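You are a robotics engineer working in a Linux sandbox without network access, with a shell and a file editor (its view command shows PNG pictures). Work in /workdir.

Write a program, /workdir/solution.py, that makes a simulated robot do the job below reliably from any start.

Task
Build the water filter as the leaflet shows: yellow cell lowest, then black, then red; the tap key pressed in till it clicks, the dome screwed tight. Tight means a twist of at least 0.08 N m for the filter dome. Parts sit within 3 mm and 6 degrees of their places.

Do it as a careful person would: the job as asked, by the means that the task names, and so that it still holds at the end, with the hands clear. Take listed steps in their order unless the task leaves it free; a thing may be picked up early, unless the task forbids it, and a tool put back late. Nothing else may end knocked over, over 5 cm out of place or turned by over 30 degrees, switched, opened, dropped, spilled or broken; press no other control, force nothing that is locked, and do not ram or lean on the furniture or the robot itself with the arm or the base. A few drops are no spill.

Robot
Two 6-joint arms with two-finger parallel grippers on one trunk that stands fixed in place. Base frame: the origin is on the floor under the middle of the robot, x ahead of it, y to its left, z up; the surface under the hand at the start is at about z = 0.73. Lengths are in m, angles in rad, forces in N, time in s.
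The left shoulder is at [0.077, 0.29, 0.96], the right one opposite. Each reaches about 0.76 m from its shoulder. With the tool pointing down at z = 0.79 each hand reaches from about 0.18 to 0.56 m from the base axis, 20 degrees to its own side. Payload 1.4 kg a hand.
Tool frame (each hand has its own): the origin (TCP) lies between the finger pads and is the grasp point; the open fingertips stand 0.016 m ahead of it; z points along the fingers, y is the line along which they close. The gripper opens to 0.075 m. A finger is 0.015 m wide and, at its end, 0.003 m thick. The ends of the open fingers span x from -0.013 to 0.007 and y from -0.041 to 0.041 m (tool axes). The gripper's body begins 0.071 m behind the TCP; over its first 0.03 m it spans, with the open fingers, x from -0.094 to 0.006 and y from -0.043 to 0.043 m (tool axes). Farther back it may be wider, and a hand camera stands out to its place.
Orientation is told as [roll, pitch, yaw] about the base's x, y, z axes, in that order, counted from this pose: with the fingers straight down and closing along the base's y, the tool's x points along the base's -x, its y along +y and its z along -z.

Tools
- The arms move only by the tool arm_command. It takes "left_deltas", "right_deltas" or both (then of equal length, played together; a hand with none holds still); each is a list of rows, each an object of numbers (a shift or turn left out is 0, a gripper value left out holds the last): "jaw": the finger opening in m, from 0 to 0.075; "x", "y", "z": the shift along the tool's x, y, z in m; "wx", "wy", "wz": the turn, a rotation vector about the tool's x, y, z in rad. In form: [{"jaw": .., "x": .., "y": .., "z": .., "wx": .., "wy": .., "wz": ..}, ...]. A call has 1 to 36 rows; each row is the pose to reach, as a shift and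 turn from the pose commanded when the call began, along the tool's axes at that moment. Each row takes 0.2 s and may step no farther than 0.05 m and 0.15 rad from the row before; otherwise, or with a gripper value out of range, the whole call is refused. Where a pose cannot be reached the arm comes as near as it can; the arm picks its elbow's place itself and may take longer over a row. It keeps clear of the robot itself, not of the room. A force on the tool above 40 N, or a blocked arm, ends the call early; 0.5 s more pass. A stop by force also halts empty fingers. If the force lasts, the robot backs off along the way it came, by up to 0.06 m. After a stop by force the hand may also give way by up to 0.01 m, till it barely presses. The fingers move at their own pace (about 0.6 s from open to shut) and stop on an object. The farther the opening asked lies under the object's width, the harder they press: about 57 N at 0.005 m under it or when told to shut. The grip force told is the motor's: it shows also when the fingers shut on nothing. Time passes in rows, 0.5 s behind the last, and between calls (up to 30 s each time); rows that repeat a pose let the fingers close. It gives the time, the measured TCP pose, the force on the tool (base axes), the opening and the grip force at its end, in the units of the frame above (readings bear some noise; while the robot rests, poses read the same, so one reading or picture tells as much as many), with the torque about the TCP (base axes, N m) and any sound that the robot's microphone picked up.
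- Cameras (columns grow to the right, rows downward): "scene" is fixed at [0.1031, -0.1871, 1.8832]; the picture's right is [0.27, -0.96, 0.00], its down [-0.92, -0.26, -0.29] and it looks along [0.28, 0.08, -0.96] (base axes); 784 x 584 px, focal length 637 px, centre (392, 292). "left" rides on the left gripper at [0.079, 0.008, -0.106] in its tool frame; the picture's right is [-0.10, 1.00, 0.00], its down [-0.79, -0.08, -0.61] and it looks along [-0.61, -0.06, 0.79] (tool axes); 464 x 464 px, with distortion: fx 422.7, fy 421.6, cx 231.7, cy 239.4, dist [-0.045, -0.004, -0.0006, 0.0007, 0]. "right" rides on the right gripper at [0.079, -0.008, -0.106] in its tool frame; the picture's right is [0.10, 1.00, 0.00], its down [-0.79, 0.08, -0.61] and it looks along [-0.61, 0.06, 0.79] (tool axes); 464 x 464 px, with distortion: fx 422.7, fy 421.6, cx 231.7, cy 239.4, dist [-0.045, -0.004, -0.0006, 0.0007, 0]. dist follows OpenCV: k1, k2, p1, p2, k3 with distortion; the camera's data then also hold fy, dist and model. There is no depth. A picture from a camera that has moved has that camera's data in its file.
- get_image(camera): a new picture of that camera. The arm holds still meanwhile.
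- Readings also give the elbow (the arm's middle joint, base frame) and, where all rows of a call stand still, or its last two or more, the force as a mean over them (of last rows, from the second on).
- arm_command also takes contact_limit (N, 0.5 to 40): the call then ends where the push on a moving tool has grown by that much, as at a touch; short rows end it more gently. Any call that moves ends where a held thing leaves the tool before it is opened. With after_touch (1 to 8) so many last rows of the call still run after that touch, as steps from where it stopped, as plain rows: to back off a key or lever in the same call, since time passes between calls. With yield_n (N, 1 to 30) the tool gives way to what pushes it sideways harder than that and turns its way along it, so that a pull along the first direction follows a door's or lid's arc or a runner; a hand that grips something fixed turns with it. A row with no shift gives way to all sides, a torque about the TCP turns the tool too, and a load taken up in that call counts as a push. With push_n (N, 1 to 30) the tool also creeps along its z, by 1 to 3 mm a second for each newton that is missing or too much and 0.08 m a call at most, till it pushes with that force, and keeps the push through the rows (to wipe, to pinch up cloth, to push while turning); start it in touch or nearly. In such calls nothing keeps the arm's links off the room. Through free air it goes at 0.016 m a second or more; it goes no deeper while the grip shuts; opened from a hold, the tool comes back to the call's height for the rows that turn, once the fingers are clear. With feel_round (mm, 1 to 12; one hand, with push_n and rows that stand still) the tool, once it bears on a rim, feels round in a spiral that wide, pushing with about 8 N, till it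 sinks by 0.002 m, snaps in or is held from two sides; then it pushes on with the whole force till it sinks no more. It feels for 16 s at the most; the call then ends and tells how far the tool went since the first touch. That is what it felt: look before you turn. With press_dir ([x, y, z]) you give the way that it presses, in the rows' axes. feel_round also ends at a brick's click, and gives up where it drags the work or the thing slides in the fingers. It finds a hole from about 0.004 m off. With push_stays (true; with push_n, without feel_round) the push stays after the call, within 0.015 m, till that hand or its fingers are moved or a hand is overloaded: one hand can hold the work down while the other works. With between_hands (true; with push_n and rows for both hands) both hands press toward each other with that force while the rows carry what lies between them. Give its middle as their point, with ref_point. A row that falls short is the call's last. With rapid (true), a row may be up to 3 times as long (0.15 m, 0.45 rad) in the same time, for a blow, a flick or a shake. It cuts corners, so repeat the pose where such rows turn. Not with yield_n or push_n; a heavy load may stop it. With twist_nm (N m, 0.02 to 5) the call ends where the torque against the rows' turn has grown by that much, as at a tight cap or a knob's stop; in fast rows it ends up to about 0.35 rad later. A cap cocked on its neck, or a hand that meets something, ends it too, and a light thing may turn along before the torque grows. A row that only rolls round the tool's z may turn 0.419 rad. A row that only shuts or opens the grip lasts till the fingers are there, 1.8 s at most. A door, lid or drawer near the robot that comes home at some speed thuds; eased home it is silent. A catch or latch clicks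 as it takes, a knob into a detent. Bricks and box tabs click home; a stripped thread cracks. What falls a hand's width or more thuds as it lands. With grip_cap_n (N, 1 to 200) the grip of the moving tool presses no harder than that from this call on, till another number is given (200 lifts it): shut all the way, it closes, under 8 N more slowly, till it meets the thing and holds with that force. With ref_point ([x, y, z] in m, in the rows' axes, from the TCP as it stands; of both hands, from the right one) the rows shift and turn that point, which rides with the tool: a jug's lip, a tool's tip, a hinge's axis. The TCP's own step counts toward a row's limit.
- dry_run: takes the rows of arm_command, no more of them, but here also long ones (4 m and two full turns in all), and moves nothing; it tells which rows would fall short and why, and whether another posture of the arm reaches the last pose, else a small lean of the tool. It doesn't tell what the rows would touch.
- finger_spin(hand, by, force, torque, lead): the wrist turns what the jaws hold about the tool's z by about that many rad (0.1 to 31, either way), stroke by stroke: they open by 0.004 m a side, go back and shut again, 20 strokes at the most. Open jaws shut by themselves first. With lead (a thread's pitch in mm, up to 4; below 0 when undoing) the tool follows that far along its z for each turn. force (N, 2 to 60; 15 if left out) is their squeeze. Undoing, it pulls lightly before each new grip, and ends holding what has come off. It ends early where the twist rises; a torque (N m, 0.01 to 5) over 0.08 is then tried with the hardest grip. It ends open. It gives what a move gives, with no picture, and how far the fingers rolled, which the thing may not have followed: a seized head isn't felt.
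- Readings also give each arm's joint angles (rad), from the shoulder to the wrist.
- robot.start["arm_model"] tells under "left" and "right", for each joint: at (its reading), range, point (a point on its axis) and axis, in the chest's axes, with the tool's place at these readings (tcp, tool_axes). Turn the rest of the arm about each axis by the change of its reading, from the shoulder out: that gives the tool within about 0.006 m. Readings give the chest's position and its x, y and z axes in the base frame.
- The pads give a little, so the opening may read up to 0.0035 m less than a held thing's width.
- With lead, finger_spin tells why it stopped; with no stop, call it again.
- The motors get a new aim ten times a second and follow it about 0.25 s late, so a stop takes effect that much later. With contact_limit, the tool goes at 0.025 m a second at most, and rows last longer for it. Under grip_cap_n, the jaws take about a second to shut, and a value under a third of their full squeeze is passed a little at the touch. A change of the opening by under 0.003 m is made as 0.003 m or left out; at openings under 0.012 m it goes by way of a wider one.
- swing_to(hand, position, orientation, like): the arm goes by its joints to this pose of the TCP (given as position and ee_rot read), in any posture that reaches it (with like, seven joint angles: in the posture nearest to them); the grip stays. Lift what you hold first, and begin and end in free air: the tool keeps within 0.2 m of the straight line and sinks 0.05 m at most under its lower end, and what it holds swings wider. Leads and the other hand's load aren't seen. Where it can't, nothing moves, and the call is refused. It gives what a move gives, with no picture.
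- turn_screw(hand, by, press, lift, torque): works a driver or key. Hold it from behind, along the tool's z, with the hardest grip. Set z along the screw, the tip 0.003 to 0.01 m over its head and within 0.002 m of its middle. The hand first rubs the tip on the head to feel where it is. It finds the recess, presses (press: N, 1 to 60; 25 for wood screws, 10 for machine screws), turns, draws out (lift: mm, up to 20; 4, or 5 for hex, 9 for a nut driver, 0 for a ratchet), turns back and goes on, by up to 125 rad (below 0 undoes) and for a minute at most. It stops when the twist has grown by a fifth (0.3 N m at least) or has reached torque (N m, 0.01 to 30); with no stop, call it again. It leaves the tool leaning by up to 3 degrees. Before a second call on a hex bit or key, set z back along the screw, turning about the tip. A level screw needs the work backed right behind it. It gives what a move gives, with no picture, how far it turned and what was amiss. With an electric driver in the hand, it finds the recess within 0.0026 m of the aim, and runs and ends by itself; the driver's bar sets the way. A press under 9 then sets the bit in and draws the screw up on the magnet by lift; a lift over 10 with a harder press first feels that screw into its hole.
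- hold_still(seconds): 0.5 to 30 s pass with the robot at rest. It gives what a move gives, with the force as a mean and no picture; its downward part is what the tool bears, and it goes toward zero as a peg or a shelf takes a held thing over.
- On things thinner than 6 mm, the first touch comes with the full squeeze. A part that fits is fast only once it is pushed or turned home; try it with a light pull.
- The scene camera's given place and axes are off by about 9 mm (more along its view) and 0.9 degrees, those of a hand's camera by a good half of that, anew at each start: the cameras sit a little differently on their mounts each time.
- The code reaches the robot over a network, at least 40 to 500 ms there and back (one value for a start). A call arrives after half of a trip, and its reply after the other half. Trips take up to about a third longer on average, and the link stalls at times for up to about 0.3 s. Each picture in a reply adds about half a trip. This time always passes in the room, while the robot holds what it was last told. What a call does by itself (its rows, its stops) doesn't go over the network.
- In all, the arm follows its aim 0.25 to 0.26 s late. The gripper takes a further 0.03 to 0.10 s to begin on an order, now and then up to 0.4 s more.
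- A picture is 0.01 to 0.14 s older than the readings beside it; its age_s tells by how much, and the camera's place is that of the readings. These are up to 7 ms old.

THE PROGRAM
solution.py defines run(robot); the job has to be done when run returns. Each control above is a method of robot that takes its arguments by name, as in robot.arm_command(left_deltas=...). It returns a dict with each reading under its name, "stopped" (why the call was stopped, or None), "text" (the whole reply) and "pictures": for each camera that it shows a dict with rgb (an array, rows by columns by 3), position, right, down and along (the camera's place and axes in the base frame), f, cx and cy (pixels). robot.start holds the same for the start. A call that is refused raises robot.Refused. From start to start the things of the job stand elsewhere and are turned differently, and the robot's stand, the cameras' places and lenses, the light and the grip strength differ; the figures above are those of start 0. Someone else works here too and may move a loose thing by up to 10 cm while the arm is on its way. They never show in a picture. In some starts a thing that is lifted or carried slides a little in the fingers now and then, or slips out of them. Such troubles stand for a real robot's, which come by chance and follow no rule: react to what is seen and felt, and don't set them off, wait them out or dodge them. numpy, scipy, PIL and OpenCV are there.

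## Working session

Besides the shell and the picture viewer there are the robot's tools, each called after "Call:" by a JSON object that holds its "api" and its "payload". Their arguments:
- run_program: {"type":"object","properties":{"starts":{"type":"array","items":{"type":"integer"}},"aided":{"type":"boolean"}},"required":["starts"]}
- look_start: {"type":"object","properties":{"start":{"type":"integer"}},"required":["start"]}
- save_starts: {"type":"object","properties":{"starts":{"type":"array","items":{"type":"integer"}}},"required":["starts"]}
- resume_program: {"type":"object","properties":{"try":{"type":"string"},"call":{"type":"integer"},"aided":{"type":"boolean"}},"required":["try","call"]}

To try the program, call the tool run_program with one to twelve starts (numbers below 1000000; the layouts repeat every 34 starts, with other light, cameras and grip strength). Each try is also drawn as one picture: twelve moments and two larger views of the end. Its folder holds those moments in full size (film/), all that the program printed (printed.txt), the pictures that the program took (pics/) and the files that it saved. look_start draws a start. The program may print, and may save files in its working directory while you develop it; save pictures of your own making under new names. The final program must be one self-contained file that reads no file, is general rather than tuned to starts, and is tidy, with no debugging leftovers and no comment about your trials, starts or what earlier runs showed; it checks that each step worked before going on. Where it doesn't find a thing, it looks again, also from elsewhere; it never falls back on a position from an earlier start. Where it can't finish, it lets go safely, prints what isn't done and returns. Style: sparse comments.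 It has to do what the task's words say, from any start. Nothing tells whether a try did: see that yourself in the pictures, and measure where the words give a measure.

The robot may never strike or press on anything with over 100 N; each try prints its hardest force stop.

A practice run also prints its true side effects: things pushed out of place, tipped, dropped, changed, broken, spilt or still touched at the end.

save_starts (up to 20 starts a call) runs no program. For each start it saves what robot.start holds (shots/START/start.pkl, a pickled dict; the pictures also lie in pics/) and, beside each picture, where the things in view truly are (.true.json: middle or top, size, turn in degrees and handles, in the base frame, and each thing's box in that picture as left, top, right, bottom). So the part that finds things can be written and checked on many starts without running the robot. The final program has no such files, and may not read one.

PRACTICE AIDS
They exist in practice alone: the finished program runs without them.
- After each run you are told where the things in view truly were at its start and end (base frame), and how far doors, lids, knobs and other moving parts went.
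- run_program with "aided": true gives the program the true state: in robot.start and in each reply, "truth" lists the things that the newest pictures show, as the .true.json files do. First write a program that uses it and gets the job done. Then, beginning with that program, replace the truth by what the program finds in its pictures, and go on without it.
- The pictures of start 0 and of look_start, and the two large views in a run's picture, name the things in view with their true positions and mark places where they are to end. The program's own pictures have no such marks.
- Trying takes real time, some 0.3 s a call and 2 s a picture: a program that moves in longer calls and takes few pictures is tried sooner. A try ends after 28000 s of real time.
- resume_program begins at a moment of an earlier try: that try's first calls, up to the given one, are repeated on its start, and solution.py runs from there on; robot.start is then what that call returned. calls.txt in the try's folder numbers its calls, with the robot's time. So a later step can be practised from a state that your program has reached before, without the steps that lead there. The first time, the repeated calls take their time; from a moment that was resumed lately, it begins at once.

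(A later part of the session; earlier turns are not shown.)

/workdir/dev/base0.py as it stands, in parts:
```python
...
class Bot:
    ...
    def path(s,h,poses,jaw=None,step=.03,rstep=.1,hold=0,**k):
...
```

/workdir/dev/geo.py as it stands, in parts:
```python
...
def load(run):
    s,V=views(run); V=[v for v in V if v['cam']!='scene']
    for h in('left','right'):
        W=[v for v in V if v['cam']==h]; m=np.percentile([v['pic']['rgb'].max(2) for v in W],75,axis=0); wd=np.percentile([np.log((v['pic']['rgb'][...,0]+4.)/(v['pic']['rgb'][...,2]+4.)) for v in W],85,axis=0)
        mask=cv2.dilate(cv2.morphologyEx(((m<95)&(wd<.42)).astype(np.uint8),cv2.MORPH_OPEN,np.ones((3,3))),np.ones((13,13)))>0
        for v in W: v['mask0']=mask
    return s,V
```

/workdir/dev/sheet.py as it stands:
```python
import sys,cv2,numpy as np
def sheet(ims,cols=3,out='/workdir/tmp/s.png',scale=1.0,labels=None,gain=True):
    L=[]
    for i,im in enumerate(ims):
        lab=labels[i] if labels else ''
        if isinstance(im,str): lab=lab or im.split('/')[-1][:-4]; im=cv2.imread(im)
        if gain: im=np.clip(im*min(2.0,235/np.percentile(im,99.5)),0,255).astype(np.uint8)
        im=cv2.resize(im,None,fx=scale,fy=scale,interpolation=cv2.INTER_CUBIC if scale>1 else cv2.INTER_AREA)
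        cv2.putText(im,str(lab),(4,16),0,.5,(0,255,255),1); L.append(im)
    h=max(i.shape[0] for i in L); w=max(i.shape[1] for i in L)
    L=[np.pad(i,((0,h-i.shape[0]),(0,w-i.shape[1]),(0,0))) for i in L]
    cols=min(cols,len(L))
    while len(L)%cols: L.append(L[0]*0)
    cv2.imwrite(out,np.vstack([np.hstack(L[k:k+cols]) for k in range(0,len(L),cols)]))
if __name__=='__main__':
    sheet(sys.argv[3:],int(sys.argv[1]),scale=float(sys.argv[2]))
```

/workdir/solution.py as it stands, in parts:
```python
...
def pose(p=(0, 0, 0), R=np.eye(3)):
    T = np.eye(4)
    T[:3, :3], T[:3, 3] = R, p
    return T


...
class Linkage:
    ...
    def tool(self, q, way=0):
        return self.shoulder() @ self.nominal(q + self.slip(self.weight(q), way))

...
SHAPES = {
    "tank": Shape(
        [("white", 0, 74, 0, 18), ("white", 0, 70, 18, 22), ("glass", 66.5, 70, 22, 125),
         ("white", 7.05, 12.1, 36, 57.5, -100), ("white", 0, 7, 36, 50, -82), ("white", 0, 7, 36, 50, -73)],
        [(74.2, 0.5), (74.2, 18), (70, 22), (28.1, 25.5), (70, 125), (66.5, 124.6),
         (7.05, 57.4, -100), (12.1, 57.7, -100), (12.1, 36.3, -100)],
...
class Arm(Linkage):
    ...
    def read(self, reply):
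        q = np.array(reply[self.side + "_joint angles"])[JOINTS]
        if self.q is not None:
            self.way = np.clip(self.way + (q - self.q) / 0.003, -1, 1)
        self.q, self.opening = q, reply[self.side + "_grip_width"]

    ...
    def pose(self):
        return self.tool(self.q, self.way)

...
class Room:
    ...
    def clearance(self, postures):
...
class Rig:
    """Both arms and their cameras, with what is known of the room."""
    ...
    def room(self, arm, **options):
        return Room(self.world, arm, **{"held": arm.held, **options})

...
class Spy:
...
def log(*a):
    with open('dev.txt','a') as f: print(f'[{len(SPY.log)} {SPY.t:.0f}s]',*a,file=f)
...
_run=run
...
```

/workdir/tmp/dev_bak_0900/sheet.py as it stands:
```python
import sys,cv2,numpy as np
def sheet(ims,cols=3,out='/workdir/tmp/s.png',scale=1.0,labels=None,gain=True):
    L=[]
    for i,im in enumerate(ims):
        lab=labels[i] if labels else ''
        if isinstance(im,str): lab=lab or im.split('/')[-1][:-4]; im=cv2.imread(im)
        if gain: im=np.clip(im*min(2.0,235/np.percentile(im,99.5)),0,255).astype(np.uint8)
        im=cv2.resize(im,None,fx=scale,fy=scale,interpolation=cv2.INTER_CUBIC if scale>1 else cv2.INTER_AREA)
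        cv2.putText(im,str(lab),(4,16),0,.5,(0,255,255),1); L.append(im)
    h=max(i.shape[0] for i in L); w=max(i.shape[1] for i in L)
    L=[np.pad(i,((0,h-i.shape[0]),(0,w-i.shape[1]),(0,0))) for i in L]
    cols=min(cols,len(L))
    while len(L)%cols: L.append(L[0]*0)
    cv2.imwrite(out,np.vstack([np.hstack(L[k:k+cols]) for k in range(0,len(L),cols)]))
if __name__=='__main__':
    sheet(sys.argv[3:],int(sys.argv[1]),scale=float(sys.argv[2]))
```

```bash
cd /workdir; cat dev/p7.py; cat dev/spy.py dev/x5.py dev/build.py dev/ed.py
```

```text
# ---------------------------------------------------------------- building the filter

def pressing(force):
    return np.r_[-force * Z, 0, 0, 0]


class Builder(Handler):
    """Does the leaflet's steps."""

    def seat(self, name, height=None):
        """The part's pose on its base, at its seat's height or another one."""
        base = righted(self.things[STEPS[name].base].pose)
        x, y, _ = apply(base, TAP * (name == "key"))
        return pose([x, y, BOARD + (STEPS[name].seat if height is None else height)], base[:3, :3])

    def renew_stack(self):
        """Lets the next pictures tell afresh where the tank and its parts are, since they may have shifted."""
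        for name in ["tank", *self.built]:
            old = self.things[name]
            T = righted(old.pose)
            T[2, 3] = BOARD + (STEPS[name].seat if name in STEPS else 0)
            self.things[name] = Thing(name, T, doubt_of(1.5 * MM, 0.3 * MM, 0.004, 0.02))
            self.things[name].close_looks = old.close_looks

    def rate_puts(self, arm, name, hand, width):
        goal = self.seat(name, STEPS[name].mouth - entry(name, hand))
        turns = twins(name)[:len(SPINS)]
        return self.rate(arm, [goal @ S @ hand for S in turns], STEPS[name].lift, opening=width + 0.006,
                         ignore=[name] + ["tank"] * (name == "key"), snug=["tank", *self.built])

    def fetch(self, thing):
        """Takes a part in a hold in which it can be set in; tells the arm, or None if there's no such hold."""
        name = thing.name
        if name == "key" and tilt_of(thing.pose) > 0.7:
            return self.fetch_lying_key(thing)
        ways = []
        for rating, arm, hold, twin in self.picks(thing, holds(name)):
            puts = self.rate_puts(arm, name, hold.hand, hold.width)
            ways.append((0.7 * rating + puts.max() + 0.5 * np.isfinite(puts).mean(), arm, hold, twin))
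        rating, arm, hold, twin = max(ways, key=lambda way: way[0], default=[-np.inf] * 4)
        if rating == -np.inf:
            return None
        self.pick(thing, arm, hold, twin)
        return arm

    def meeting(self, giver, offered, grip):
        """The best pose in which one hand offers the key and the other takes it with the hold grip."""
        taker, options = giver.other, []
        offering = self.room(giver, opening=0.013, held=None, alone=True)
        taking = self.room(taker, opening=grip.opening, held=None, alone=True)
        for _ in range(2500):
            R = aim(self.rng.uniform(-1.7, 0.3) * giver.sign, self.rng.uniform(0.3, 1.5)) @ turn(Z * self.rng.uniform(-2, 2))
            hand = pose(self.rng.uniform([0.3, -0.12, 0.94], [0.44, 0.12, 1.06]), R)
            if (offer := giver.solve(hand, 0.2)) is None:
                continue
            for twin in twins("key"):
                T = hand @ offered @ twin @ grip.hand
                take, wait = (taker.solve(shifted(T, -back * T[:3, 2]), 0.15) for back in (0, 0.05))
                if take is not None and wait is not None:
                    a, b = offering.body, taking.body
                    apart = cdist(a.centres(offer[None])[0], b.centres(take[None])[0]) - a.radii[:, None] - b.radii
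                    apart[np.ix_(a.tips, b.tips)] = 1
                    free = min(offering.clearance([offer])[0], taking.clearance([take, wait]).min(), 0.04)
                    ease = min(giver.leeway(offer), taker.leeway(take), 0.5)
                    if apart.min() > 0.018 and free > 0.015:
                        options.append((min(apart.min(), 0.035) * 40 + free * 20 + ease, hand, twin))
            if len(options) > 40:
                break
        return max(options, key=lambda o: o[0], default=None)

    def fetch_lying_key(self, thing):
        """Picks the key up by its stem and hands it over to be held by its paddle."""
        grips = {}
        for arm in self.arms:
            rated = [(self.rate_puts(arm, "key", hold.hand, hold.width).max() - hold.awkward, hold)
                     for hold in holds("key", (0, 0.15, 0.3, 0.45))]
            grips[arm] = max(rated, key=lambda o: o[0])
        for _, giver, hold, twin in self.picks(thing, stem_holds())[:10]:
            rating, grip = grips[giver.other]
            if rating > -np.inf and self.meeting(giver, inverse(hold.hand), grip):
                self.pick(thing, giver, hold, twin)
                self.hand_over(giver, grip)
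                return giver.other
        return None

    def hand_over(self, giver, grip):
        taker = giver.other
        self.gauge(giver, [giver])
        if not (meeting := self.meeting(giver, giver.held.pose, grip)):
            raise Failed("the hands can't meet")
        _, hand, twin = meeting
        self.travel(giver, giver.solve(hand, 0))

        def before(distance):
            return giver.pose @ giver.held.pose @ twin @ grip.hand @ pose(-Z * distance)

        taker.jaw = grip.opening + 0.004
        self.travel(taker, taker.solve(before(0.05), 0))
        self.gauge(giver, [giver, taker])
        taker.glide(before(0.022))
        self.gauge(giver, [taker, giver])
        taker.settle(before(0), -before(0)[:3, 2])
        self.grasp(taker, "key", grip, giver.pose @ giver.held.pose @ twin)
        giver.held = None
        giver.set_jaw(0.034, 4)
        giver.glide(giver.pose @ pose(-Z * 0.05))
        giver.set_jaw(WIDE)
        self.gauge(taker, [giver, taker])
        self.park(giver)

    def enter(self, arm, mouth, depth, radius, lean, toward):
        """Lowers the held part into its mouth under a light push; tells by how much it stays short of the depth.

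        With a lean, its edge dips in first and leads it to the middle before it is righted.
        """
        hand, dip, bias = inverse(arm.held.pose), radius * abs(lean), toward * 2 * MM * bool(lean)
        tilted = pose(mouth[:3, 3], turn(np.cross(Z, toward) * lean) @ mouth[:3, :3])
        arm.settle(shifted(tilted, Z * (dip + 2.5 * MM) - bias) @ hand)
        sunk = min(dip + 2 * MM, depth)
        stages = [(shifted(tilted, -bias), 3, 0, 0),
                  (shifted(tilted, -bias - Z * MM), 2, 0.2, 1.5),
                  (shifted(tilted, -Z * sunk / 2), 3, 1, 2),
                  (shifted(mouth, -Z * sunk), math.ceil(abs(lean) / 0.025) + 1, 1, 2.5),
                  (shifted(mouth, -Z * depth), 3 + math.ceil(depth / 0.006), 0, 2.5),
                  (shifted(mouth, -Z * depth), 2, 0, 4)]
        if not lean:
            stages = [(shifted(mouth, -Z * sunk), 4, 0, 0), (shifted(mouth, -Z * sunk), 3, 0, 2), *stages[-2:]]
        postures, pushes, A, push = [], [], arm.pose @ arm.held.pose, np.zeros(6)
        for B, rows, sideways, down in stages:
            B, last, push = shifted(B, arm.offset), push, pressing(down) + np.r_[toward * sideways, 0, 0, 0]
            for share in np.arange(1, rows + 1) / rows:
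                postures.append(arm.solve(nudged(A, gap(B, A) * share) @ hand, 0))
                pushes.append(last + (push - last) * share)
            A = B
        if any(q is None for q in postures):
            raise Unreachable
        arm.follow(postures, pushes)
        return (arm.pose @ arm.held.pose)[2, 3] - mouth[2, 3] + depth

    def insert(self, arm):
        """Carries the held part to its mouth and sets it in."""
        name = arm.held.name
        joint = STEPS[name]
        self.gauge(arm, [arm])
        rates = self.rate_puts(arm, name, inverse(arm.held.pose), arm.grip)
        if rates.max() == -np.inf:
            raise Failed(f"the {name} can't be set in as it is held")
        twin = twins(name)[rates.argmax()]

        def over(height):
            return self.seat(name, joint.mouth + height) @ twin @ inverse(arm.held.pose)

        self.travel(arm, arm.solve(over(joint.lift - entry(name, inverse(arm.held.pose))), 0))
        self.renew_stack()
        self.gauge(arm, [arm])
        if not any(self.things[base].close_looks for base in ("tank", joint.base)):
            raise Failed("the tank is not where it was")
        for angle in (None, 0, math.pi, math.pi / 2, -math.pi / 2):
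            arm.glide(over(0.012), stride=0.012)
            self.renew_stack()
            self.gauge(arm, [arm])
            depth = entry(name, inverse(arm.held.pose))
            toward = turn(Z * (angle or 0)) @ unit(arm.pose[:3, 0] * [1, 1, 0])
            with contextlib.suppress(Unreachable):
                if self.enter(arm, self.seat(name, joint.mouth) @ twin, depth, joint.radius,
                              0 if angle is None else joint.lean, toward) < min(2.5 * MM, 0.6 * depth):
                    return twin
        arm.glide(over(0.012), stride=0.012)
        raise Failed(f"the {name} does not go in")

    def press_key(self, arm, twin):
        """Pushes the held key harder and harder, till it clicks."""
        arm.heard = ""
        for force in (6, 9, 11, 12.5, 14, 16, 18, 20):
            q = arm.solve(self.seat("key", (arm.pose @ arm.held.pose)[2, 3] - BOARD) @ twin @ inverse(arm.held.pose), 0)
            arm.follow([arm.q if q is None else q] * 3, pressing(force))
            if clicked := "snap" in arm.heard or "click" in arm.heard:
                break
        arm.follow([arm.q] * 2, pressing(2))
        return clicked

    def sits(self, name):
        thing, seat = self.things[name], self.seat(name)
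        miss = thing.middle - apply(seat, thing.shape.middle)
        askew = abs(thing.pose[:3, 0] @ seat[:3, 1]) if name == "key" else 0
        return norm(miss[:2]) < 3 * MM and abs(miss[2]) < 2.5 * MM and max(tilt_of(thing.pose), askew) < 0.09

    def check(self, arm, name):
        """Makes sure by sight that a part that has been let go sits in its place."""
        self.renew_stack()
        if name not in self.observe(arm)[2] or not self.sits(name):
            self.observe(self.look_at(self.things[name].middle))
        if not self.things[name].close_looks or not self.sits(name):
            raise Failed(f"the {name} does not sit right")

    def recover(self):
        """Gets both hands empty and clear."""
        for arm in self.arms:
            with contextlib.suppress(Failed):
                if not arm.held and arm.jaw < 0.02:
                    arm.set_jaw(0.03)
                if self.room(arm, held=None).clearance([arm.q])[0] < 0.06:
                    self.back_off(arm, 0.08)
        for arm in sorted(self.arms, key=lambda a: bool(a.held)):
            with contextlib.suppress(Failed):
                if arm.held:
                    self.put_down(arm)
                self.park(arm)

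    def fit(self, name, hint):
        thing = self.locate(name, hint)
        if not (arm := self.fetch(thing)):
            self.relocate(thing)
            raise Failed(f"the {name} had to be set down elsewhere first")
        twin = self.insert(arm)
        clicked = name != "key" or self.press_key(arm, twin)
        self.release(arm, STEPS[name].lift)
        if not clicked:
            raise Failed("the key did not click")
        if name in ("yellow", "black"):
            self.things[name].pose = self.seat(name)
        else:
            self.things[name] = Thing(name, self.seat(name) @ twin, doubt_of(2 * MM, 2 * MM, 0.04, 0.04))
            self.check(arm, name)

    def do_step(self, name):
        hint = None
        for _ in range(6):
            try:
                self.fit(name, hint)
                self.built.append(name)
                return
            except Failed as trouble:
                print(f"{trouble}; trying again")
                hint = trouble.place if isinstance(trouble, Dropped) else hint
                self.recover()
        raise Failed(f"the {name} could not be fitted")

    def widest_arc(self):
        """The arm and hold that can turn the dome farthest at a stroke, and the spins it runs from and to."""
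        ways = []
        for arm, hold in itertools.product(self.arms, holds("dome")):
            rates = self.rate(arm, [self.seat("dome") @ S @ hold.hand for S in SPINS], 0.06, opening=WIDE, snug=["dome"])
            rates = np.tile(rates, 2)
            for first, steps in itertools.product(range(len(SPINS)), range(2, 11)):
                worth = min(rates[first:first + steps + 1].min(), 1.3) + 0.12 * steps - hold.awkward
                ways.append((worth, arm, hold, (first + steps) * math.pi / 12, first * math.pi / 12))
        worth, *way = max(ways, key=lambda way: way[0])
        if worth == -np.inf:
            raise Failed("the dome can't be turned from anywhere")
        return way

    def build(self):
        self.survey()
        self.locate("tank")
        for name in STEPS:
            self.do_step(name)
            if name == "dome":
                self.tighten()


def run(robot):
    builder = Builder(robot)
    try:
        builder.build()
    except (Failed, robot.Refused) as trouble:
        print(f"Stopped: {trouble}. Not done: {', '.join(name for name in STEPS if name not in builder.built)}.")
    builder.recover()

# ======== development only
import pickle, time, traceback
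np.set_printoptions(precision=4, suppress=True, linewidth=170)
SHORT={'filter tank':'tank','tap key':'key','mineral stone case':'case','filter deck':'deck','cartridge sleeve':'sleeve','sand cell':'yellow','charcoal cell':'black','resin cell':'red','filter dome':'dome','tank ring':'ring','tank lid':'lid','teak board':'board'}
class Spy:
    def __init__(s,r): s.r=r; s.start=r.start; s.Refused=r.Refused; s.log=[]; s.tag=''; s.truth={}; s.fits=[]; s.t=0; s.eat(r.start)
    def eat(s,o): s.truth.update({SHORT[t['name']]:t for t in o.get('truth',[]) if t['name'] in SHORT}); s.t=o.get('t',s.t)
    def __getattr__(s,n):
        def f(**k):
            o=getattr(s.r,n)(**k); s.log.append(dict(o,call=n,tag=s.tag,args=k)); s.eat(o)
            if o.get('stopped'): log('   [stop]',o['stopped'])
            for l in o.get('text','').split('\n'):
                if 'sound' in l or 'heard' in l or 'out of reach' in l: log('   [txt]',l)
            return o
        return f
SPY=None
def log(*a):
    with open('dev.txt','a') as f: print(f'[{len(SPY.log)} {SPY.t:.0f}s]',*a,file=f)
def mm(v): return (np.asarray(v)*1e3).round(1)
_init=Shot.__init__
def _i(self,*a): _init(self,*a); self.index=len(SPY.log)-1
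Shot.__init__=_i
_find=Shot.find
def _f(self,shape,*a,**k):
    m=_find(self,shape,*a,**k)
    if m.pose is not None and m.shown>.1: SPY.fits.append((self.index,next((n for n,s in SHAPES.items() if s is shape),None),inverse(self.camera)@m.pose,m.edges,m.colour,m.shown,self.camera,np.packbits(self.masked>0)))
    return m
Shot.find=_f
def spied(f):
    def run(robot):
        global SPY
        SPY=Spy(robot)
        try: f(SPY)
        except Exception: log(traceback.format_exc()[-900:])
        finally: pickle.dump((robot.start,SPY.log),open('log.pkl','wb')); pickle.dump(SPY.fits,open('fits.pkl','wb')); pickle.dump(FOLLOW,open('follow.pkl','wb')); print('cpu',round(time.process_time()))
    return run
FOLLOW=[]
_fo=Arm.follow
def _follow(self,postures,push=np.zeros(6),**k):
    q0=self.q.copy(); r=_fo(self,postures,push,**k)
    FOLLOW.append(dict(side=self.side,q0=q0,P=np.array(postures),q=self.q.copy(),drive=self.drive.copy(),push=np.array(push),held=self.held and self.held.name,stop=r,strain=self.strain(),i=len(SPY.log)-1)); return r
Arm.follow=_follow
def rel(a,b): return mm(gap(a,b))
def wrap(cls,name,after=None,before=None):
    f=getattr(cls,name)
    def g(self,*a,**k):
        c=before(self,*a,**k) if before else None
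        try: r=f(self,*a,**k)
        except Failed as e:
            if not getattr(e,'told',0): e.told=1; log('  FAIL in',name,':',e,'@',[x.name+':%d'%x.lineno for x in traceback.extract_tb(e.__traceback__) if x.name!='g'][:4])
            raise
        if after: after(self,r,c,*a,**k)
        return r
    setattr(cls,name,g)
def tru(n):
    t=SPY.truth; return (mm(np.array(t[n]['centre'])-t['tank']['centre']-[.019,0,0]).round().astype(int).tolist(),t[n]['tilt'],t[n]['yaw']) if n in t else None
def _tag(s,n): SPY.tag=n; log('==',n)
wrap(Builder,'do_step',before=_tag)
wrap(Builder,'fit')
wrap(Builder,'survey',lambda s,r,c:log('survey missing',[n for n in SHAPES if n not in s.things or not s.things[n].close_looks]))
wrap(Builder,'inspect',lambda s,r,c,n,p:log(' inspect',n,p.round(3),r,r and ('tilt %.0f'%math.degrees(tilt_of(s.things[n].pose)),mm(s.things[n].middle-s.things['tank'].pose[:3,3]-.0625*Z)),tru(n)))
wrap(Builder,'pick',lambda s,r,c,t,a,h,S:log(' pick',t.name,a.side,'awk %.2f w %.1f/%.1f'%(h.awkward/.6,a.grip*1e3,a.opening*1e3),rel(a.held.pose,inverse(h.hand))[[0,2,4]]))
wrap(Builder,'gauge',lambda s,r,c,a,cs:(r==0 or a.held.assumed is not c[0] or norm(gap(a.held.pose,c[1])[:3])>.001) and log('  gauge',r,'SLID' if a.held.assumed is not c[0] else '',rel(a.held.pose,c[1])),before=lambda s,a,cs:(a.held.assumed,a.held.pose))
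wrap(Builder,'enter',lambda s,r,c,a,m,d,ra,l,t:log(' enter lean',l,'depth',mm(d),'short',mm(r),rel(a.pose@a.held.pose,m)[[0,1,3,4]]))
wrap(Builder,'press_key',lambda s,r,c,a,S:log(' press',r,rel(a.pose@a.held.pose,s.seat('key')@S),FOLLOW[-2]['push'][2]))
wrap(Builder,'check',lambda s,r,c,a,n:log(' check',n,rel(s.things[n].pose,s.seat(n))[:5],'true',tru(n)))
wrap(Builder,'put_down',lambda s,r,c,a:log(' put down',c,s.things[c].middle.round(3),'tilt %.2f'%tilt_of(s.things[c].pose)),before=lambda s,a:a.held.name)
wrap(Builder,'hand_over',lambda s,r,c,g,h:log(' handed over w %.1f'%(g.other.grip*1e3),rel(g.other.held.pose,inverse(h.hand))))
_run=run
def tighten(self):
    robot=self.robot; robot.tag='screw'; log('== screw')
    arm,hold,a0,a1=self.widest_arc(); log(arm.side,'pitch %.2f arc %.0f'%(hold.awkward/.6,math.degrees(a0-a1)))
    self.park(arm.other); D=righted(self.things['dome'].pose); D=pose(D[:3,3],self.seat('dome')[:3,:3])
    at=lambda a:D@pose(R=turn(Z*a))@hold.hand
    arm.jaw=WIDE; self.travel(arm,arm.solve(shifted(at(a0),.06*Z),0)); self.renew_stack(); self.observe(arm); D[:3,3]=self.things['dome'].pose[:3,3]
    def tell(w):
        self.snap(arm); t=robot.truth; l=robot.log[-2]
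        log(w,'z %.1f'%((arm.pose@inverse(hold.hand))[2,3]*1e3-742),'ft',l[arm.side+'_ft_torque'][2],l[arm.side+'_wrist_force'][2],'lag',mm(arm.strain()[3:]).round(),[t[n]['yaw'] for n in('dome','sleeve','deck','tank')],t['dome']['centre'][2],t['dome']['tilt'])
    def spin(): return a+gap(arm.pose,at(a))[5]
    tight=False
    for stroke in range(8):
        arm.settle(at(a0)); arm.set_jaw(0,5); a=a0; D[:3,3]=(arm.pose@inverse(hold.hand))[:3,3]; arm.offset[:]=0
        while a>a1+.05 and not tight:
            A=np.arange(a,max(a-.75,a1),-.06)[1:]
            if not len(A): break
            r=arm.follow([arm.solve(at(b),0) for b in A],pressing(4),twist_nm=.15); a=A[-1]; a=spin(); D[2,3]=(arm.pose@inverse(hold.hand))[2,3]
            tell('s%d a %.2f'%(stroke,a0-a)); tight=bool(r)
        if tight: break
        arm.set_jaw(WIDE,4); arm.follow([arm.solve(at(b),0) for b in np.arange(a,a0,.12)])
    if tight:
        b=a
        for k in range(8 if robot.start['right_position'][0]*1e4%2<1 else 3):
            b-=.03; q=arm.solve(at(b),0)
            if q is None: break
            arm.follow([q]*3,pressing(4)); a=spin(); tell('  more %.2f a %.3f'%(a0-b,a0-a))
    arm.set_jaw(WIDE,4); self.back_off(arm,.06)
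    STEPS['dome'].seat=D[2,3]-BOARD
Builder.tighten=tighten
run=spied(_run)
import sys,glob
s=''.join(open(f).read() for f in sorted(glob.glob('/workdir/dev/p[0-9].py')))
if len(sys.argv)>1: s+=open('/workdir/dev/spy.py').read()+open(f'/workdir/dev/{sys.argv[1]}.py').read()
compile(s,'solution.py','exec'); open('/workdir/solution.py','w').write(s.rstrip()+'\n'); print(s.count('\n'),'lines')
def sub(f,a,b,n=1):
    f='/workdir/dev/'+f+'.py'; s=open(f).read(); assert s.count(a)>=1,(f,a); open(f,'w').write(s.replace(a,b) if n==0 else s.replace(a,b,n))
def cut(f,a,z,b):
    "replace from a up to (not including) z"
    f='/workdir/dev/'+f+'.py'; s=open(f).read(); i=s.index(a); j=s.index(z,i) if z else len(s); open(f,'w').write(s[:i]+b+s[j:])
```

```bash
cd /workdir; for s in 12 14; do echo "--- $s"; sed -n '/== dome/,/== ring/p' runs/011_start$s/dev.txt | cut -c1-170; done; ls runs/011_start12; head -5 runs/011_start12/calls.txt; cat runs/011_start12/printed.txt
```

```text
--- 12
[197 324s] == dome
[204 337s]  pick dome right awk 0.62 w 56.6/56.6 [-0.7  0.4 -1.3]
[212 352s]  enter lean 0 depth 13.7 short -1.3 [0.7 0.9 1.6 2.2]
[215 355s]  check dome [  0.6   1.1  -0.1   7.9 -30.1] true ([-1, -2, 110], 0, -78.0)
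[215 355s] == screw
[215 355s] left pitch 0.75 arc 120
[224 373s]    [stop] stopped in row 3 (left hand): the torque grew by the amount asked; the commanded pose is now the measured one
[225 373s] s0 a 0.06 z 143.6 ft -0.05 0.1 lag [0. 0. 0.] [-82.0, 164.0, -104.0, -90.0] 0.914 0
[227 374s]   more 0.09 a 0.076 z 143.4 ft 0.01 3.8 lag [  1. -34. -24.] [-83.0, 163.0, -104.0, -90.0] 0.914 0
[229 375s]   more 0.12 a 0.104 z 142.5 ft 0.01 4.8 lag [  1. -34. -27.] [-84.0, 163.0, -104.0, -90.0] 0.914 0
[231 377s]   more 0.15 a 0.137 z 143.1 ft 0.02 3.4 lag [  8. -32. -22.] [-86.0, 163.0, -104.0, -90.0] 0.914 0
[233 380s] == ring
--- 14
[227 437s] == dome
[234 455s]  pick dome right awk 0.75 w 56.3/56.3 [ 0.7  0.8 -2.1]
[244 476s]  enter lean 0 depth 13.7 short -1.5 [ 1.4 -0.7 -8.8  3.9]
[247 480s]  check dome [  1.6   0.2   0.4  12.5 -34.4] true ([0, 1, 110], 0, -20.0)
[247 480s] == screw
[247 480s] left pitch 0.50 arc 120
[253 496s]    [stop] stopped in row 8 (left hand): the torque grew by the amount asked; the commanded pose is now the measured one
[254 496s] s0 a 0.45 z 142.1 ft 0.0 -1.1 lag [0. 0. 0.] [-46.0, -113.0, -5.0, -90.0] 0.914 0
[256 497s]   more 0.48 a 0.476 z 142.1 ft 0.03 2.6 lag [ 20. -11. -13.] [-47.0, -113.0, -5.0, -90.0] 0.914 0
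[258 499s]   more 0.51 a 0.504 z 141.9 ft 0.07 4.5 lag [  4. -11. -16.] [-49.0, -113.0, -5.0, -90.0] 0.914 0
[260 501s]   more 0.54 a 0.535 z 141.0 ft 0.04 3.6 lag [ 11. -13. -15.] [-51.0, -113.0, -5.0, -90.0] 0.914 0
[262 505s] == ring
calls.txt
dev.txt
film
film.png
fits.pkl
follow.pkl
log.pkl
pics
printed.txt
solution.py
1 1.6 s arm_command
2 3.1 s arm_command
3 3.2 s get_image
4 19.7 s get_image
5 23.7 s arm_command
the ring does not go in; trying again
the ring does not sit right; trying again
the lid does not go in; trying again
cpu 100
```

View /workdir/start0/pics/000_scene.png

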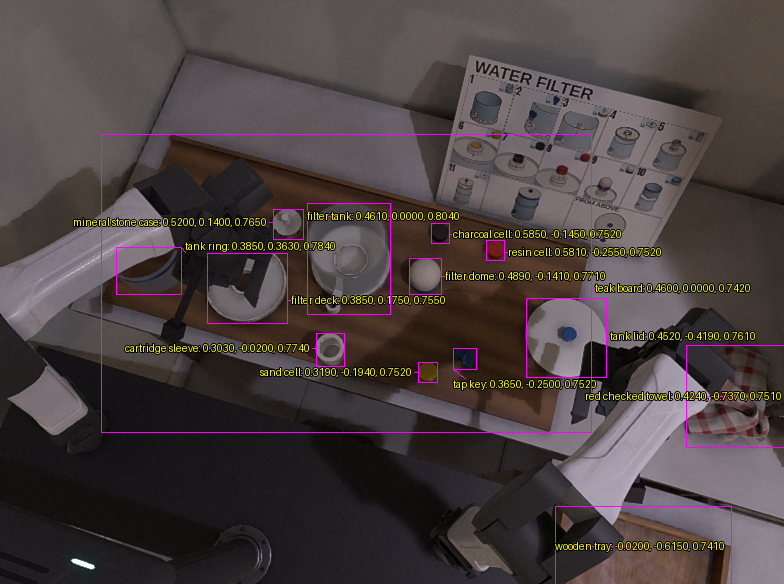

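```bash
cd /workdir; for s in 3; do echo "--- $s"; sed -n '/== screw/,/== ring/p' runs/011_start$s/dev.txt | cut -c1-150; done; for s in 0 9 4 ; do echo "--- $s"; cut -c1-190 runs/011_start$s/dev.txt | head -24; done; echo --- 14; head -16 runs/011_start14/dev.txt | cut -c1-190; echo --- 18; head -22 runs/011_start18/dev.txt | cut -c1-190
```

```text
--- 3
[468 883s] == screw
[468 883s] left pitch 0.62 arc 105
[475 900s] s0 a 0.72 z 140.8 ft 0.04 4.1 lag [ 25.  -8. -11.] [178.0, 82.0, 83.0, -90.0] 0.913 0
[477 904s] s0 a 1.44 z 140.4 ft 0.03 2.8 lag [ 39.   9. -10.] [136.0, 82.0, 83.0, -90.0] 0.913 0
[479 906s] s0 a 1.79 z 139.6 ft 0.01 2.8 lag [ 37.  14. -18.] [116.0, 82.0, 83.0, -90.0] 0.913 0
[488 924s] s1 a 0.71 z 139.6 ft 0.06 3.8 lag [ 33. -17. -13.] [76.0, 80.0, 82.0, -90.0] 0.913 0
[490 928s] s1 a 1.43 z 139.1 ft 0.01 3.7 lag [ 49.   5. -11.] [35.0, 80.0, 82.0, -90.0] 0.912 0
[492 930s] s1 a 1.79 z 138.9 ft 0.04 2.6 lag [35. 16. -7.] [14.0, 80.0, 82.0, -90.0] 0.912 0
[498 943s]    [stop] stopped in row 5 (left hand): the torque grew by the amount asked; the commanded pose is now the measured one
[499 943s] s2 a 0.19 z 138.0 ft -0.01 0.1 lag [0. 0. 0.] [3.0, 80.0, 82.0, -90.0] 0.912 0
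[501 944s]   more 0.22 a 0.221 z 136.8 ft 0.0 3.4 lag [ 18. -15. -12.] [1.0, 80.0, 82.0, -90.0] 0.912 0
[503 946s]   more 0.25 a 0.242 z 136.7 ft 0.07 3.6 lag [ 10. -19. -20.] [0.0, 80.0, 81.0, -90.0] 0.912 0
[505 947s]   more 0.28 a 0.275 z 137.7 ft 0.04 5.6 lag [  8. -17. -16.] [-2.0, 80.0, 81.0, -90.0] 0.912 0
[507 951s] == ring
--- 0
[35 64s] survey missing []
[36 64s] == key
[42 74s]  pick key right awk 0.00 w 12.5/12.5 [-1.9 -0.9 -5.3]
[43 74s]   gauge 1  [ 1.   0.3 -0.4 -2.7 11.8  8.3]
[61 101s]  handed over w 7.3 [  0.9   0.   -1.2  -2.5 -13.1 -10.3]
[62 101s]   FAIL in fit : no free way for the arm @ ['fit:1729', 'insert:1667', 'travel:1154', 'route:1116']
[63 104s]   FAIL in put_down : there is no place to put the key down @ ['put_down:1495']
[66 139s]    [txt] heard: thud, thud, thud
[67 139s]  inspect key [0.272 0.43  0.747] False False ([-783, -36, -782], 75, -56.0)
[72 195s]  inspect key [ 0.354 -0.141  0.742] False False ([-773, -45, -794], 108, -45.0)
[76 227s]  inspect key [ 0.534 -0.141  0.742] False False ([-773, -45, -794], 108, -45.0)
[78 229s]  inspect key [ 0.354 -0.301  0.742] False False ([-773, -45, -794], 108, -45.0)
[80 242s]  inspect key [ 0.534 -0.301  0.742] False False ([-773, -45, -794], 108, -45.0)
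[82 256s]  inspect key [ 0.354 -0.461  0.742] False False ([-773, -45, -794], 108, -45.0)
[84 269s]  inspect key [ 0.534 -0.461  0.742] False False ([-773, -45, -794], 108, -45.0)
[86 302s]  inspect key [ 0.354 -0.001  0.742] False False ([-773, -45, -794], 108, -45.0)
[88 306s]  inspect key [ 0.534 -0.001  0.742] False False ([-773, -45, -794], 108, -45.0)
[91 313s]  inspect key [0.354 0.159 0.742] False False ([-773, -45, -794], 108, -45.0)
[93 316s]  inspect key [0.534 0.159 0.742] False False ([-773, -45, -794], 108, -45.0)
[95 319s]  inspect key [0.354 0.319 0.742] False False ([-773, -45, -794], 108, -45.0)
[97 351s]  inspect key [0.534 0.319 0.742] False False ([-773, -45, -794], 108, -45.0)
[97 351s]   FAIL in fit : the key was not found @ ['fit:1725', 'locate:1288']
[98 374s]   FAIL in put_down : there is no place to put the key down @ ['put_down:1495']
[102 409s]  inspect key [ 0.354 -0.141  0.742] False False ([-773, -45, -794], 108, -45.0)
--- 9
[35 77s] survey missing []
[36 77s] == key
[45 94s]  pick key right awk 0.27 w 12.5/12.5 [ 0.4 -0.2  3. ]
[46 94s]   gauge 1  [-0.  -1.1 -0.2 -6.8 30.8  7.4]
[50 105s]   gauge 2 SLID [ -1.2   0.9   1.3 -20.1  23.6   4.4]
[63 124s]  handed over w 7.3 [ -1.2   0.1  -0.3   4.4 -18.9  14. ]
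[64 124s]   FAIL in fit : no free way for the arm @ ['fit:1729', 'insert:1667', 'travel:1154', 'route:1116']
[65 128s]   FAIL in put_down : there is no place to put the key down @ ['put_down:1495']
[68 164s]    [txt] heard: thud, thud
[69 164s]  inspect key [0.287 0.429 0.747] False False ([-678, 14, -748], 109, 60.0)
[74 213s]  inspect key [ 0.346 -0.142  0.742] False False ([-678, 14, -748], 110, 60.0)
[78 241s]  inspect key [ 0.526 -0.142  0.742] True ('tilt 51', array([  69. , -204.4,  -66.9])) ([-678, 14, -748], 110, 60.0)
[78 241s]   FAIL in fit : the key lies where it can't be taken @ ['fit:1727', 'relocate:1510']
[79 245s]   FAIL in put_down : there is no place to put the key down @ ['put_down:1495']
[80 245s]   FAIL in fit : the key lies where it can't be taken @ ['fit:1727', 'relocate:1510']
[80 245s]   FAIL in put_down : there is no place to put the key down @ ['put_down:1495']
[81 245s]   FAIL in fit : the key lies where it can't be taken @ ['fit:1727', 'relocate:1510']
[81 245s]   FAIL in put_down : there is no place to put the key down @ ['put_down:1495']
[82 245s]   FAIL in fit : the key lies where it can't be taken @ ['fit:1727', 'relocate:1510']
[82 245s]   FAIL in put_down : there is no place to put the key down @ ['put_down:1495']
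[83 245s]   FAIL in fit : the key lies where it can't be taken @ ['fit:1727', 'relocate:1510']
[83 245s]   FAIL in put_down : there is no place to put the key down @ ['put_down:1495']
[83 245s]   FAIL in do_step : the key could not be fitted @ ['do_step:1751']
[83 245s]   FAIL in put_down : there is no place to put the key down @ ['put_down:1495']
--- 4
[35 94s] survey missing []
[36 94s] == key
[37 94s]   FAIL in fit : the key lies where it can't be taken @ ['fit:1727', 'relocate:1510']
[38 94s]   FAIL in fit : the key lies where it can't be taken @ ['fit:1727', 'relocate:1510']
[39 94s]   FAIL in fit : the key lies where it can't be taken @ ['fit:1727', 'relocate:1510']
[40 94s]   FAIL in fit : the key lies where it can't be taken @ ['fit:1727', 'relocate:1510']
[41 94s]   FAIL in fit : the key lies where it can't be taken @ ['fit:1727', 'relocate:1510']
[42 94s]   FAIL in fit : the key lies where it can't be taken @ ['fit:1727', 'relocate:1510']
[42 94s]   FAIL in do_step : the key could not be fitted @ ['do_step:1751']
--- 14
[35 81s] survey missing []
[36 81s] == key
[42 92s]  pick key right awk 0.33 w 12.6/12.6 [-0.2  0.6  6.2]
[43 92s]   gauge 0  [-0.2  0.  -0.3  0.4 -0.6  0.2]
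[47 98s]   gauge 1 SLID [ 8.4 -1.1  4.5 -1.2 82.7 -1.8]
[50 100s]   gauge 0  [ 0.   0.1  0.  -0.2  0.1  0.3]
[54 108s]   FAIL in hand_over : the key did not come to lie well in the fingers @ ['hand_over:1617', 'grasp:1424']
[59 119s]   gauge 1 SLID [  1.3  -3.   -5.5  -4.1  60.5 -19. ]
[63 126s]  put down key [ 0.449 -0.256  0.765] tilt 1.89
[69 167s]  inspect key [ 0.446 -0.256  0.763] True ('tilt 108', array([   7.4, -344.8,  -52.6])) ([11, -345, -52], 108, -175.0)
[74 176s]  pick key right awk 0.00 w 12.6/12.6 [ 0.1  0.4 -1.1]
[92 201s]   gauge 2  [ 1.4  0.3 -0.8 -5.9  1.4 -3.5]
[93 206s]  handed over w 7.0 [ 0.3  0.3 -1.5 -5.9 -3.6 -3.5]
[94 206s]   gauge 1  [ 0.2 -0.4  1.5 12.2 13.5 14.3]
[102 223s]  enter lean 0 depth 9.5 short 0.1 [-0.1 -0.1 -3.6 -4.3]
[107 230s]    [txt] heard: snap
--- 18
[35 73s] survey missing []
[36 73s] == key
[44 88s]  pick key right awk 0.10 w 12.7/12.7 [-0.1 -0.3 11.5]
[63 118s]  handed over w 7.0 [ 0.9  0.1 -0.4 -6.3 -4.1 -8.8]
[64 118s]   gauge 1  [ 0.7 -0.2  0.7  5.1  3.2 -2.7]
[73 136s]  enter lean 0 depth 9.5 short -0.6 [-0.   0.7 -0.4 -5.9]
[77 141s]    [txt] heard: snap
[78 142s]  press True [-0.7  0.2  0.3  0.5  0.4  2.3] -12.5
[81 145s]  check key [-0.2  1.4  0.7  0.7  5. ] true ([-100, 0, 0], 1, 91.0)
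[81 145s] == case
[88 159s]  pick case right awk 0.50 w 12.7/12.7 [0.8 1.  3.7]
[91 163s]   gauge 1 SLID [  -2.1    1.     1.7  -20.7 -114.3    8.7]
[98 177s]  enter lean 0 depth 3.5 short 0.3 [-1.2 -1.1 -5.2  8.9]
[99 179s]   FAIL in fit : a pose was out of reach @ ['fit:1731', 'release:1451', 'back_off:1458', 'glide:990']
[105 191s]  inspect case [0.524 0.004 0.787] False False ([0, 0, -17], 0, 151.0)
[110 236s]  inspect case [ 0.289 -0.19   0.77 ] False False ([0, 0, -17], 0, 151.0)
[114 249s]  inspect case [ 0.393 -0.137  0.742] False False ([0, 0, -17], 0, 151.0)
[118 264s]  inspect case [ 0.573 -0.137  0.742] False False ([0, 0, -17], 0, 151.0)
[122 276s]  inspect case [ 0.393 -0.297  0.742] False False ([0, 0, -17], 0, 151.0)
[126 290s]  inspect case [ 0.573 -0.297  0.742] False False ([0, 0, -17], 0, 151.0)
[130 302s]  inspect case [ 0.393 -0.457  0.742] False False ([0, 0, -17], 0, 151.0)
[134 316s]  inspect case [ 0.573 -0.457  0.742] True ('tilt 122', array([ 217.7, -432.3,  -35.6])) ([0, 0, -17], 0, 151.0)
```

```bash
cd /workdir; cat dev/lib.py | head -40; cat dev/fake.py | head -60; cat dev/show.py; cat tmp/plan1.py
```

```text
import sys,os,pickle,json,glob,time
os.environ['OMP_NUM_THREADS']='1'; os.environ['OPENBLAS_NUM_THREADS']='1'
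sys.path.insert(0,'/workdir/dev')
for _f in sorted(glob.glob('/workdir/dev/p[0-9].py')): exec(compile(open(_f).read(),_f,'exec'))
from sheet import sheet
np.set_printoptions(precision=4,suppress=True,linewidth=170); cv2.setNumThreads(1)
SHORT={'filter tank':'tank','tap key':'key','mineral stone case':'case','filter deck':'deck','cartridge sleeve':'sleeve','sand cell':'yellow','charcoal cell':'black','resin cell':'red','filter dome':'dome','tank ring':'ring','tank lid':'lid','teak board':'board'}
def camof(pic):
    U,_,V=np.linalg.svd(np.stack([pic['right'],pic['down'],pic['along']],1)); return pose(pic['position'],U@V)
def draw(shot,rgb,items,scale=1):
    im=np.clip(rgb[:,:,::-1]*min(2.,235/np.percentile(rgb,99.5)),0,255).astype(np.uint8); im=cv2.resize(im,None,fx=scale,fy=scale,interpolation=cv2.INTER_CUBIC)
    for k in cv2.findContours(cv2.resize(shot.masked,im.shape[1::-1]),cv2.RETR_LIST,cv2.CHAIN_APPROX_SIMPLE)[0]: cv2.polylines(im,[k],True,(160,0,160))
    for shape,T,txt in items:
        if T is None: continue
        _,u,_,ok=shot.outline(shape,T)
        for p in u[ok&shot.in_picture(u)]: cv2.circle(im,tuple((((p+.5)*scale-.5)*8).astype(int).tolist()),5,(0,255,0),-1,cv2.LINE_AA,3)
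        c=shot.pixels(T[:3,3])*scale
        if abs(c).max()<3000: cv2.putText(im,txt,tuple(c.astype(int).tolist()),0,.4,(0,255,255),1)
    return im
IDX=[0,1,3,4,5,6]
def logviews(run):
    s,L=pickle.load(open(f'/workdir/runs/{run}/log.pkl','rb')); last=dict(s); V=[]; way={h:np.zeros(6) for h in('left','right')}; TT={}
    for l in [s]+L:
        for t in l.get('truth',[]):
            if t['name'] in SHORT: TT.setdefault(SHORT[t['name']],t)
    for i,l in enumerate(L):
        if 't' in l:
            for h in way:
                d=(np.array(l[h+'_joint angles'])-last[h+'_joint angles'])[IDX]; way[h]=np.clip(way[h]+d/.004,-1,1)
        last.update(l); TT.update({SHORT[t['name']]:t for t in l.get('truth',[]) if t['name'] in SHORT})
        for c,p in l.get('pictures',{}).items():
            v=dict(i=i,cam=c,pic=p,tag=l.get('tag'),truth=dict(TT))
            if c!='scene': v.update(q=np.array(last[c+'_joint angles'])[IDX],way=way[c].copy(),w=last[c+'_grip_width'])
            V.append(v)
    return s,V
def replay(run,h):
    s,L=pickle.load(open(f'/workdir/runs/{run}/log.pkl','rb')); K=Linkage(h)
    P=lambda o:pose(o[h+'_position'],Rotation.from_euler('xyz',o[h+'_ee_rot']).as_matrix()@FINGERS_DOWN); T=P(s); out=[]
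    for i,l in enumerate(L):
        if l['call']=='arm_command' and h+'_deltas' in l['args']:
# kinematic stand-in for catching plain bugs
exec(open('/workdir/dev/lib.py').read())
class Fake:
    class Refused(Exception): pass
    def __init__(s,k):
        s.start=pickle.load(open(f'/workdir/shots/{k}/start.pkl','rb')); s.o=dict(s.start); s.L={h:Linkage(h) for h in('left','right')}
        s.T={h:pose(s.o[h+'_position'],Rotation.from_euler('xyz',s.o[h+'_ee_rot']).as_matrix()@FINGERS_DOWN) for h in s.L}
    def arm_command(s,**k):
        for h in s.L:
            if h+'_deltas' in k:
                r=k[h+'_deltas'][-1]; T=s.T[h]=s.T[h]@pose([r[c] for c in 'xyz'],turn([r['w'+c] for c in 'xyz'])); s.o['t']+=.2*len(k[h+'_deltas'])+.7
                s.o.update({h+'_position':T[:3,3],h+'_ee_rot':Rotation.from_matrix(T[:3,:3]@FINGERS_DOWN).as_euler('xyz'),h+'_joint angles':np.insert(s.L[h].solve_nominal(T),2,0),h+'_grip_width':r['jaw']})
        return dict(s.o,pictures={})
    def get_image(s,camera):
        p=dict(s.start['pictures'][camera])
        if camera!='scene': p['rgb']=p['rgb']*0+100
        return dict(pictures={camera:p},text='')
if __name__=='__main__':
    os.chdir('/workdir/tmp'); exec(open('/workdir/solution.py').read()); run(Fake(int(sys.argv[1])))
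# show.py RUN tag|log-numbers [cols] [scale] [only,...]   (numbers as in dev.txt: the last picture before each; n+ = k-th earlier via tuples)
exec(open('/workdir/dev/lib.py').read())
a=sys.argv; P=pics(a[1])
if a[2][0]=='[': idx=[max(i for i in P if i<n) for n in eval(a[2])]
elif '-' in a[2]: lo,hi=map(int,a[2].split('-')); idx=[i for i in P if lo<=i<hi]
else: idx=pics(a[1],a[2])
print(idx)
fitsheet(a[1],idx,int(a[3]) if len(a)>3 else 4,float(a[4]) if len(a)>4 else .85,only=a[5].split(',') if len(a)>5 else None)
exec(open('/workdir/dev/lib.py').read())
exec(open('/workdir/dev/fake.py').read().split("if __name__")[0].split('\n',2)[2])
TR=pickle.load(open('tmp/truth.pkl','rb'))
class Stop(Exception): pass
for k in eval(sys.argv[1]):
    rig=Builder(Fake(0)); T={SHORT.get(n):t for n,t in TR[k].items()}; ax=np.array(T['tank']['centre'][:2])+[.019,0]; rig.world.middle=ax; rig.margin=.015
    for n in SHAPES:
        c=ax if n=='tank' else np.array(T[n]['centre']); R=turn(Z*math.radians(T[n]['yaw']+float(sys.argv[2])))@LYING_KEY if n=='key' else np.eye(3)
        rig.things[n]=Thing(n,resting(SHAPES[n],c,R,rig.world.floor(c)),STANDING)
    out=''; t0=time.time()
    for n in STEPS:
        def pick(thing,arm,hold,twin):
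            global out
            r=rig.rate(arm,[thing.pose@twin@hold.hand],rig.standoff(n),opening=hold.opening,snug=[n])[0]
            p=rig.rate_puts(arm,n,hold.hand,hold.width) if n!='key' else np.zeros(1)
            out+=' %s:%s%.2f/%.1f/%.1f'%(n[:3],arm.side[0],hold.awkward/.6,r,p.max())
        def ho(g,grip):
            global out
            out+='(%.2f)'%(grip.awkward/.6)
        rig.pick=pick; rig.hand_over=ho
        if not rig.fetch(rig.things[n]): out+=f' {n}:NONE'
        rig.things[n]=Thing(n,rig.seat(n),STANDING); rig.built.append(n)
    print(k,out,round(time.time()-t0))
```

```bash
cd /workdir; cat > dev/rep.py <<'E'
# state(run,n): replays a run's own solution.py on its logged replies until call n+1 is asked for (or the method `until` is entered after n calls); returns the Builder in today's classes
import types,io,copy
class _Halt(BaseException): pass
def state(run,n,until=None):
    f=f'/workdir/tmp/st_{run}_{n}_{until}.pkl'
    if not os.path.exists(f):
        start,L=pickle.load(open(f'/workdir/runs/{run}/log.pkl','rb')); cwd=os.getcwd(); os.makedirs('/workdir/tmp/rep',exist_ok=True); os.chdir('/workdir/tmp/rep')
        m=types.ModuleType('old'); sys.modules['old']=m; exec(compile(open(f'/workdir/runs/{run}/solution.py').read(),'old','exec'),m.__dict__); B=[]
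        class R:
            Refused=type('Refused',(Exception,),{}); i=0
            def __getattr__(s,name):
                def g(**k):
                    if s.i>=n: raise _Halt
                    o=L[s.i]; s.i+=1; assert o['call']==name,(s.i,name); return o
                return g
        r=R(); r.start=start; i0=m.Rig.__init__
        def ini(s,*a): B.append(s); i0(s,*a)
        m.Rig.__init__=ini
        if until:
            c,meth=until.split('.'); c=getattr(m,c); g0=getattr(c,meth)
            def g(s,*a,**k):
                if r.i>=n: B[0].halt=(a,k,s); raise _Halt
                return g0(s,*a,**k)
            setattr(c,meth,g)
        m.SPY=m.Spy(r)
        try: m._run(m.SPY)
        except _Halt: pass
        b=B[0]; b.robot=b.left.robot=b.right.robot=None; os.chdir(cwd); pickle.dump(b,open(f,'wb'))
    class U(pickle.Unpickler):
        def find_class(s,mod,name): return globals()[name] if mod=='old' else super().find_class(mod,name)
    b=U(open(f,'rb')).load()
    for t in list(b.things.values())+[s[0] for v in b.world.views for s in v.sightings if s[0]]+[a.held for a in b.arms if a.held]: t.shape=SHAPES[t.name]
    return b
E
cat > tmp/a1.py <<'E'
exec(open('/workdir/dev/lib.py').read()); exec(open('/workdir/dev/rep.py').read())
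b=state(sys.argv[1],int(sys.argv[2]),'Room.route'); (goal,margin,rng),_,room=b.halt; arm=room.arm
print(arm.side,arm.q,goal,room.clearance([arm.q,goal]),arm.pose[:3,3],arm.tool(goal)[:3,3],arm.other.pose[:3,3])
q=np.linspace(arm.q,goal,15); print(room.clearance(q)*1e3)
for n,t in b.things.items(): print(n,t.middle)
E
python tmp/a1.py 011_start0 62 & python tmp/a1.py 011_start9 64 > tmp/o9; wait; cat tmp/o9
```

```text
left [ 0.482 -0.108  2.457 -0.693  1.347  0.646] [ 0.7775  0.7573  1.1753  1.1426  1.4877 -0.8052] [0.0553 0.0147] [0.401  0.043  1.0499] [0.3777 0.0007 0.8766] [ 0.24   -0.4196  1.0023]
[55.0046 51.5116 44.874  45.9422 35.4002 25.1549 35.9808 38.5586 22.3245  7.4829 -3.3118 -3.4117 -0.7002  9.1481 14.4843]
lid [ 0.449  -0.4193  0.7616]
case [0.5181 0.1391 0.7655]
tank [ 0.4779 -0.0007  0.8044]
deck [0.3833 0.1743 0.7553]
black [ 0.5826 -0.1458  0.7518]
sleeve [ 0.3008 -0.0208  0.7747]
red [ 0.5783 -0.256   0.752 ]
yellow [ 0.3166 -0.1942  0.7521]
dome [ 0.4866 -0.1416  0.7708]
ring [0.3833 0.3618 0.7844]
left [ 0.503 -0.038  2.604 -1.012  1.511  0.599] [ 0.7142  0.6569  1.3561  0.993   1.3449 -0.8391] [0.0384 0.0184] [0.3995 0.0625 1.0353] [0.3706 0.0057 0.8762] [ 0.2394 -0.4181  1.0005]
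[38.4902 44.6952 34.9837 38.1635 29.629  20.9025 26.2649 34.8574 22.2562  9.8713 -0.6576 -2.9064 -3.4147  6.8778 19.5876]
lid [ 0.3293 -0.3028  0.7615]
deck [0.345  0.2225 0.7553]
case [0.5759 0.1665 0.7654]
tank [0.4708 0.0015 0.8045]
dome [ 0.5535 -0.196   0.7708]
sleeve [0.2758 0.0595 0.7746]
yellow [ 0.5832 -0.3777  0.7518]
black [ 0.5713 -0.1288  0.7518]
red [ 0.5089 -0.4426  0.7402]
ring [0.4018 0.4095 0.7845]
```

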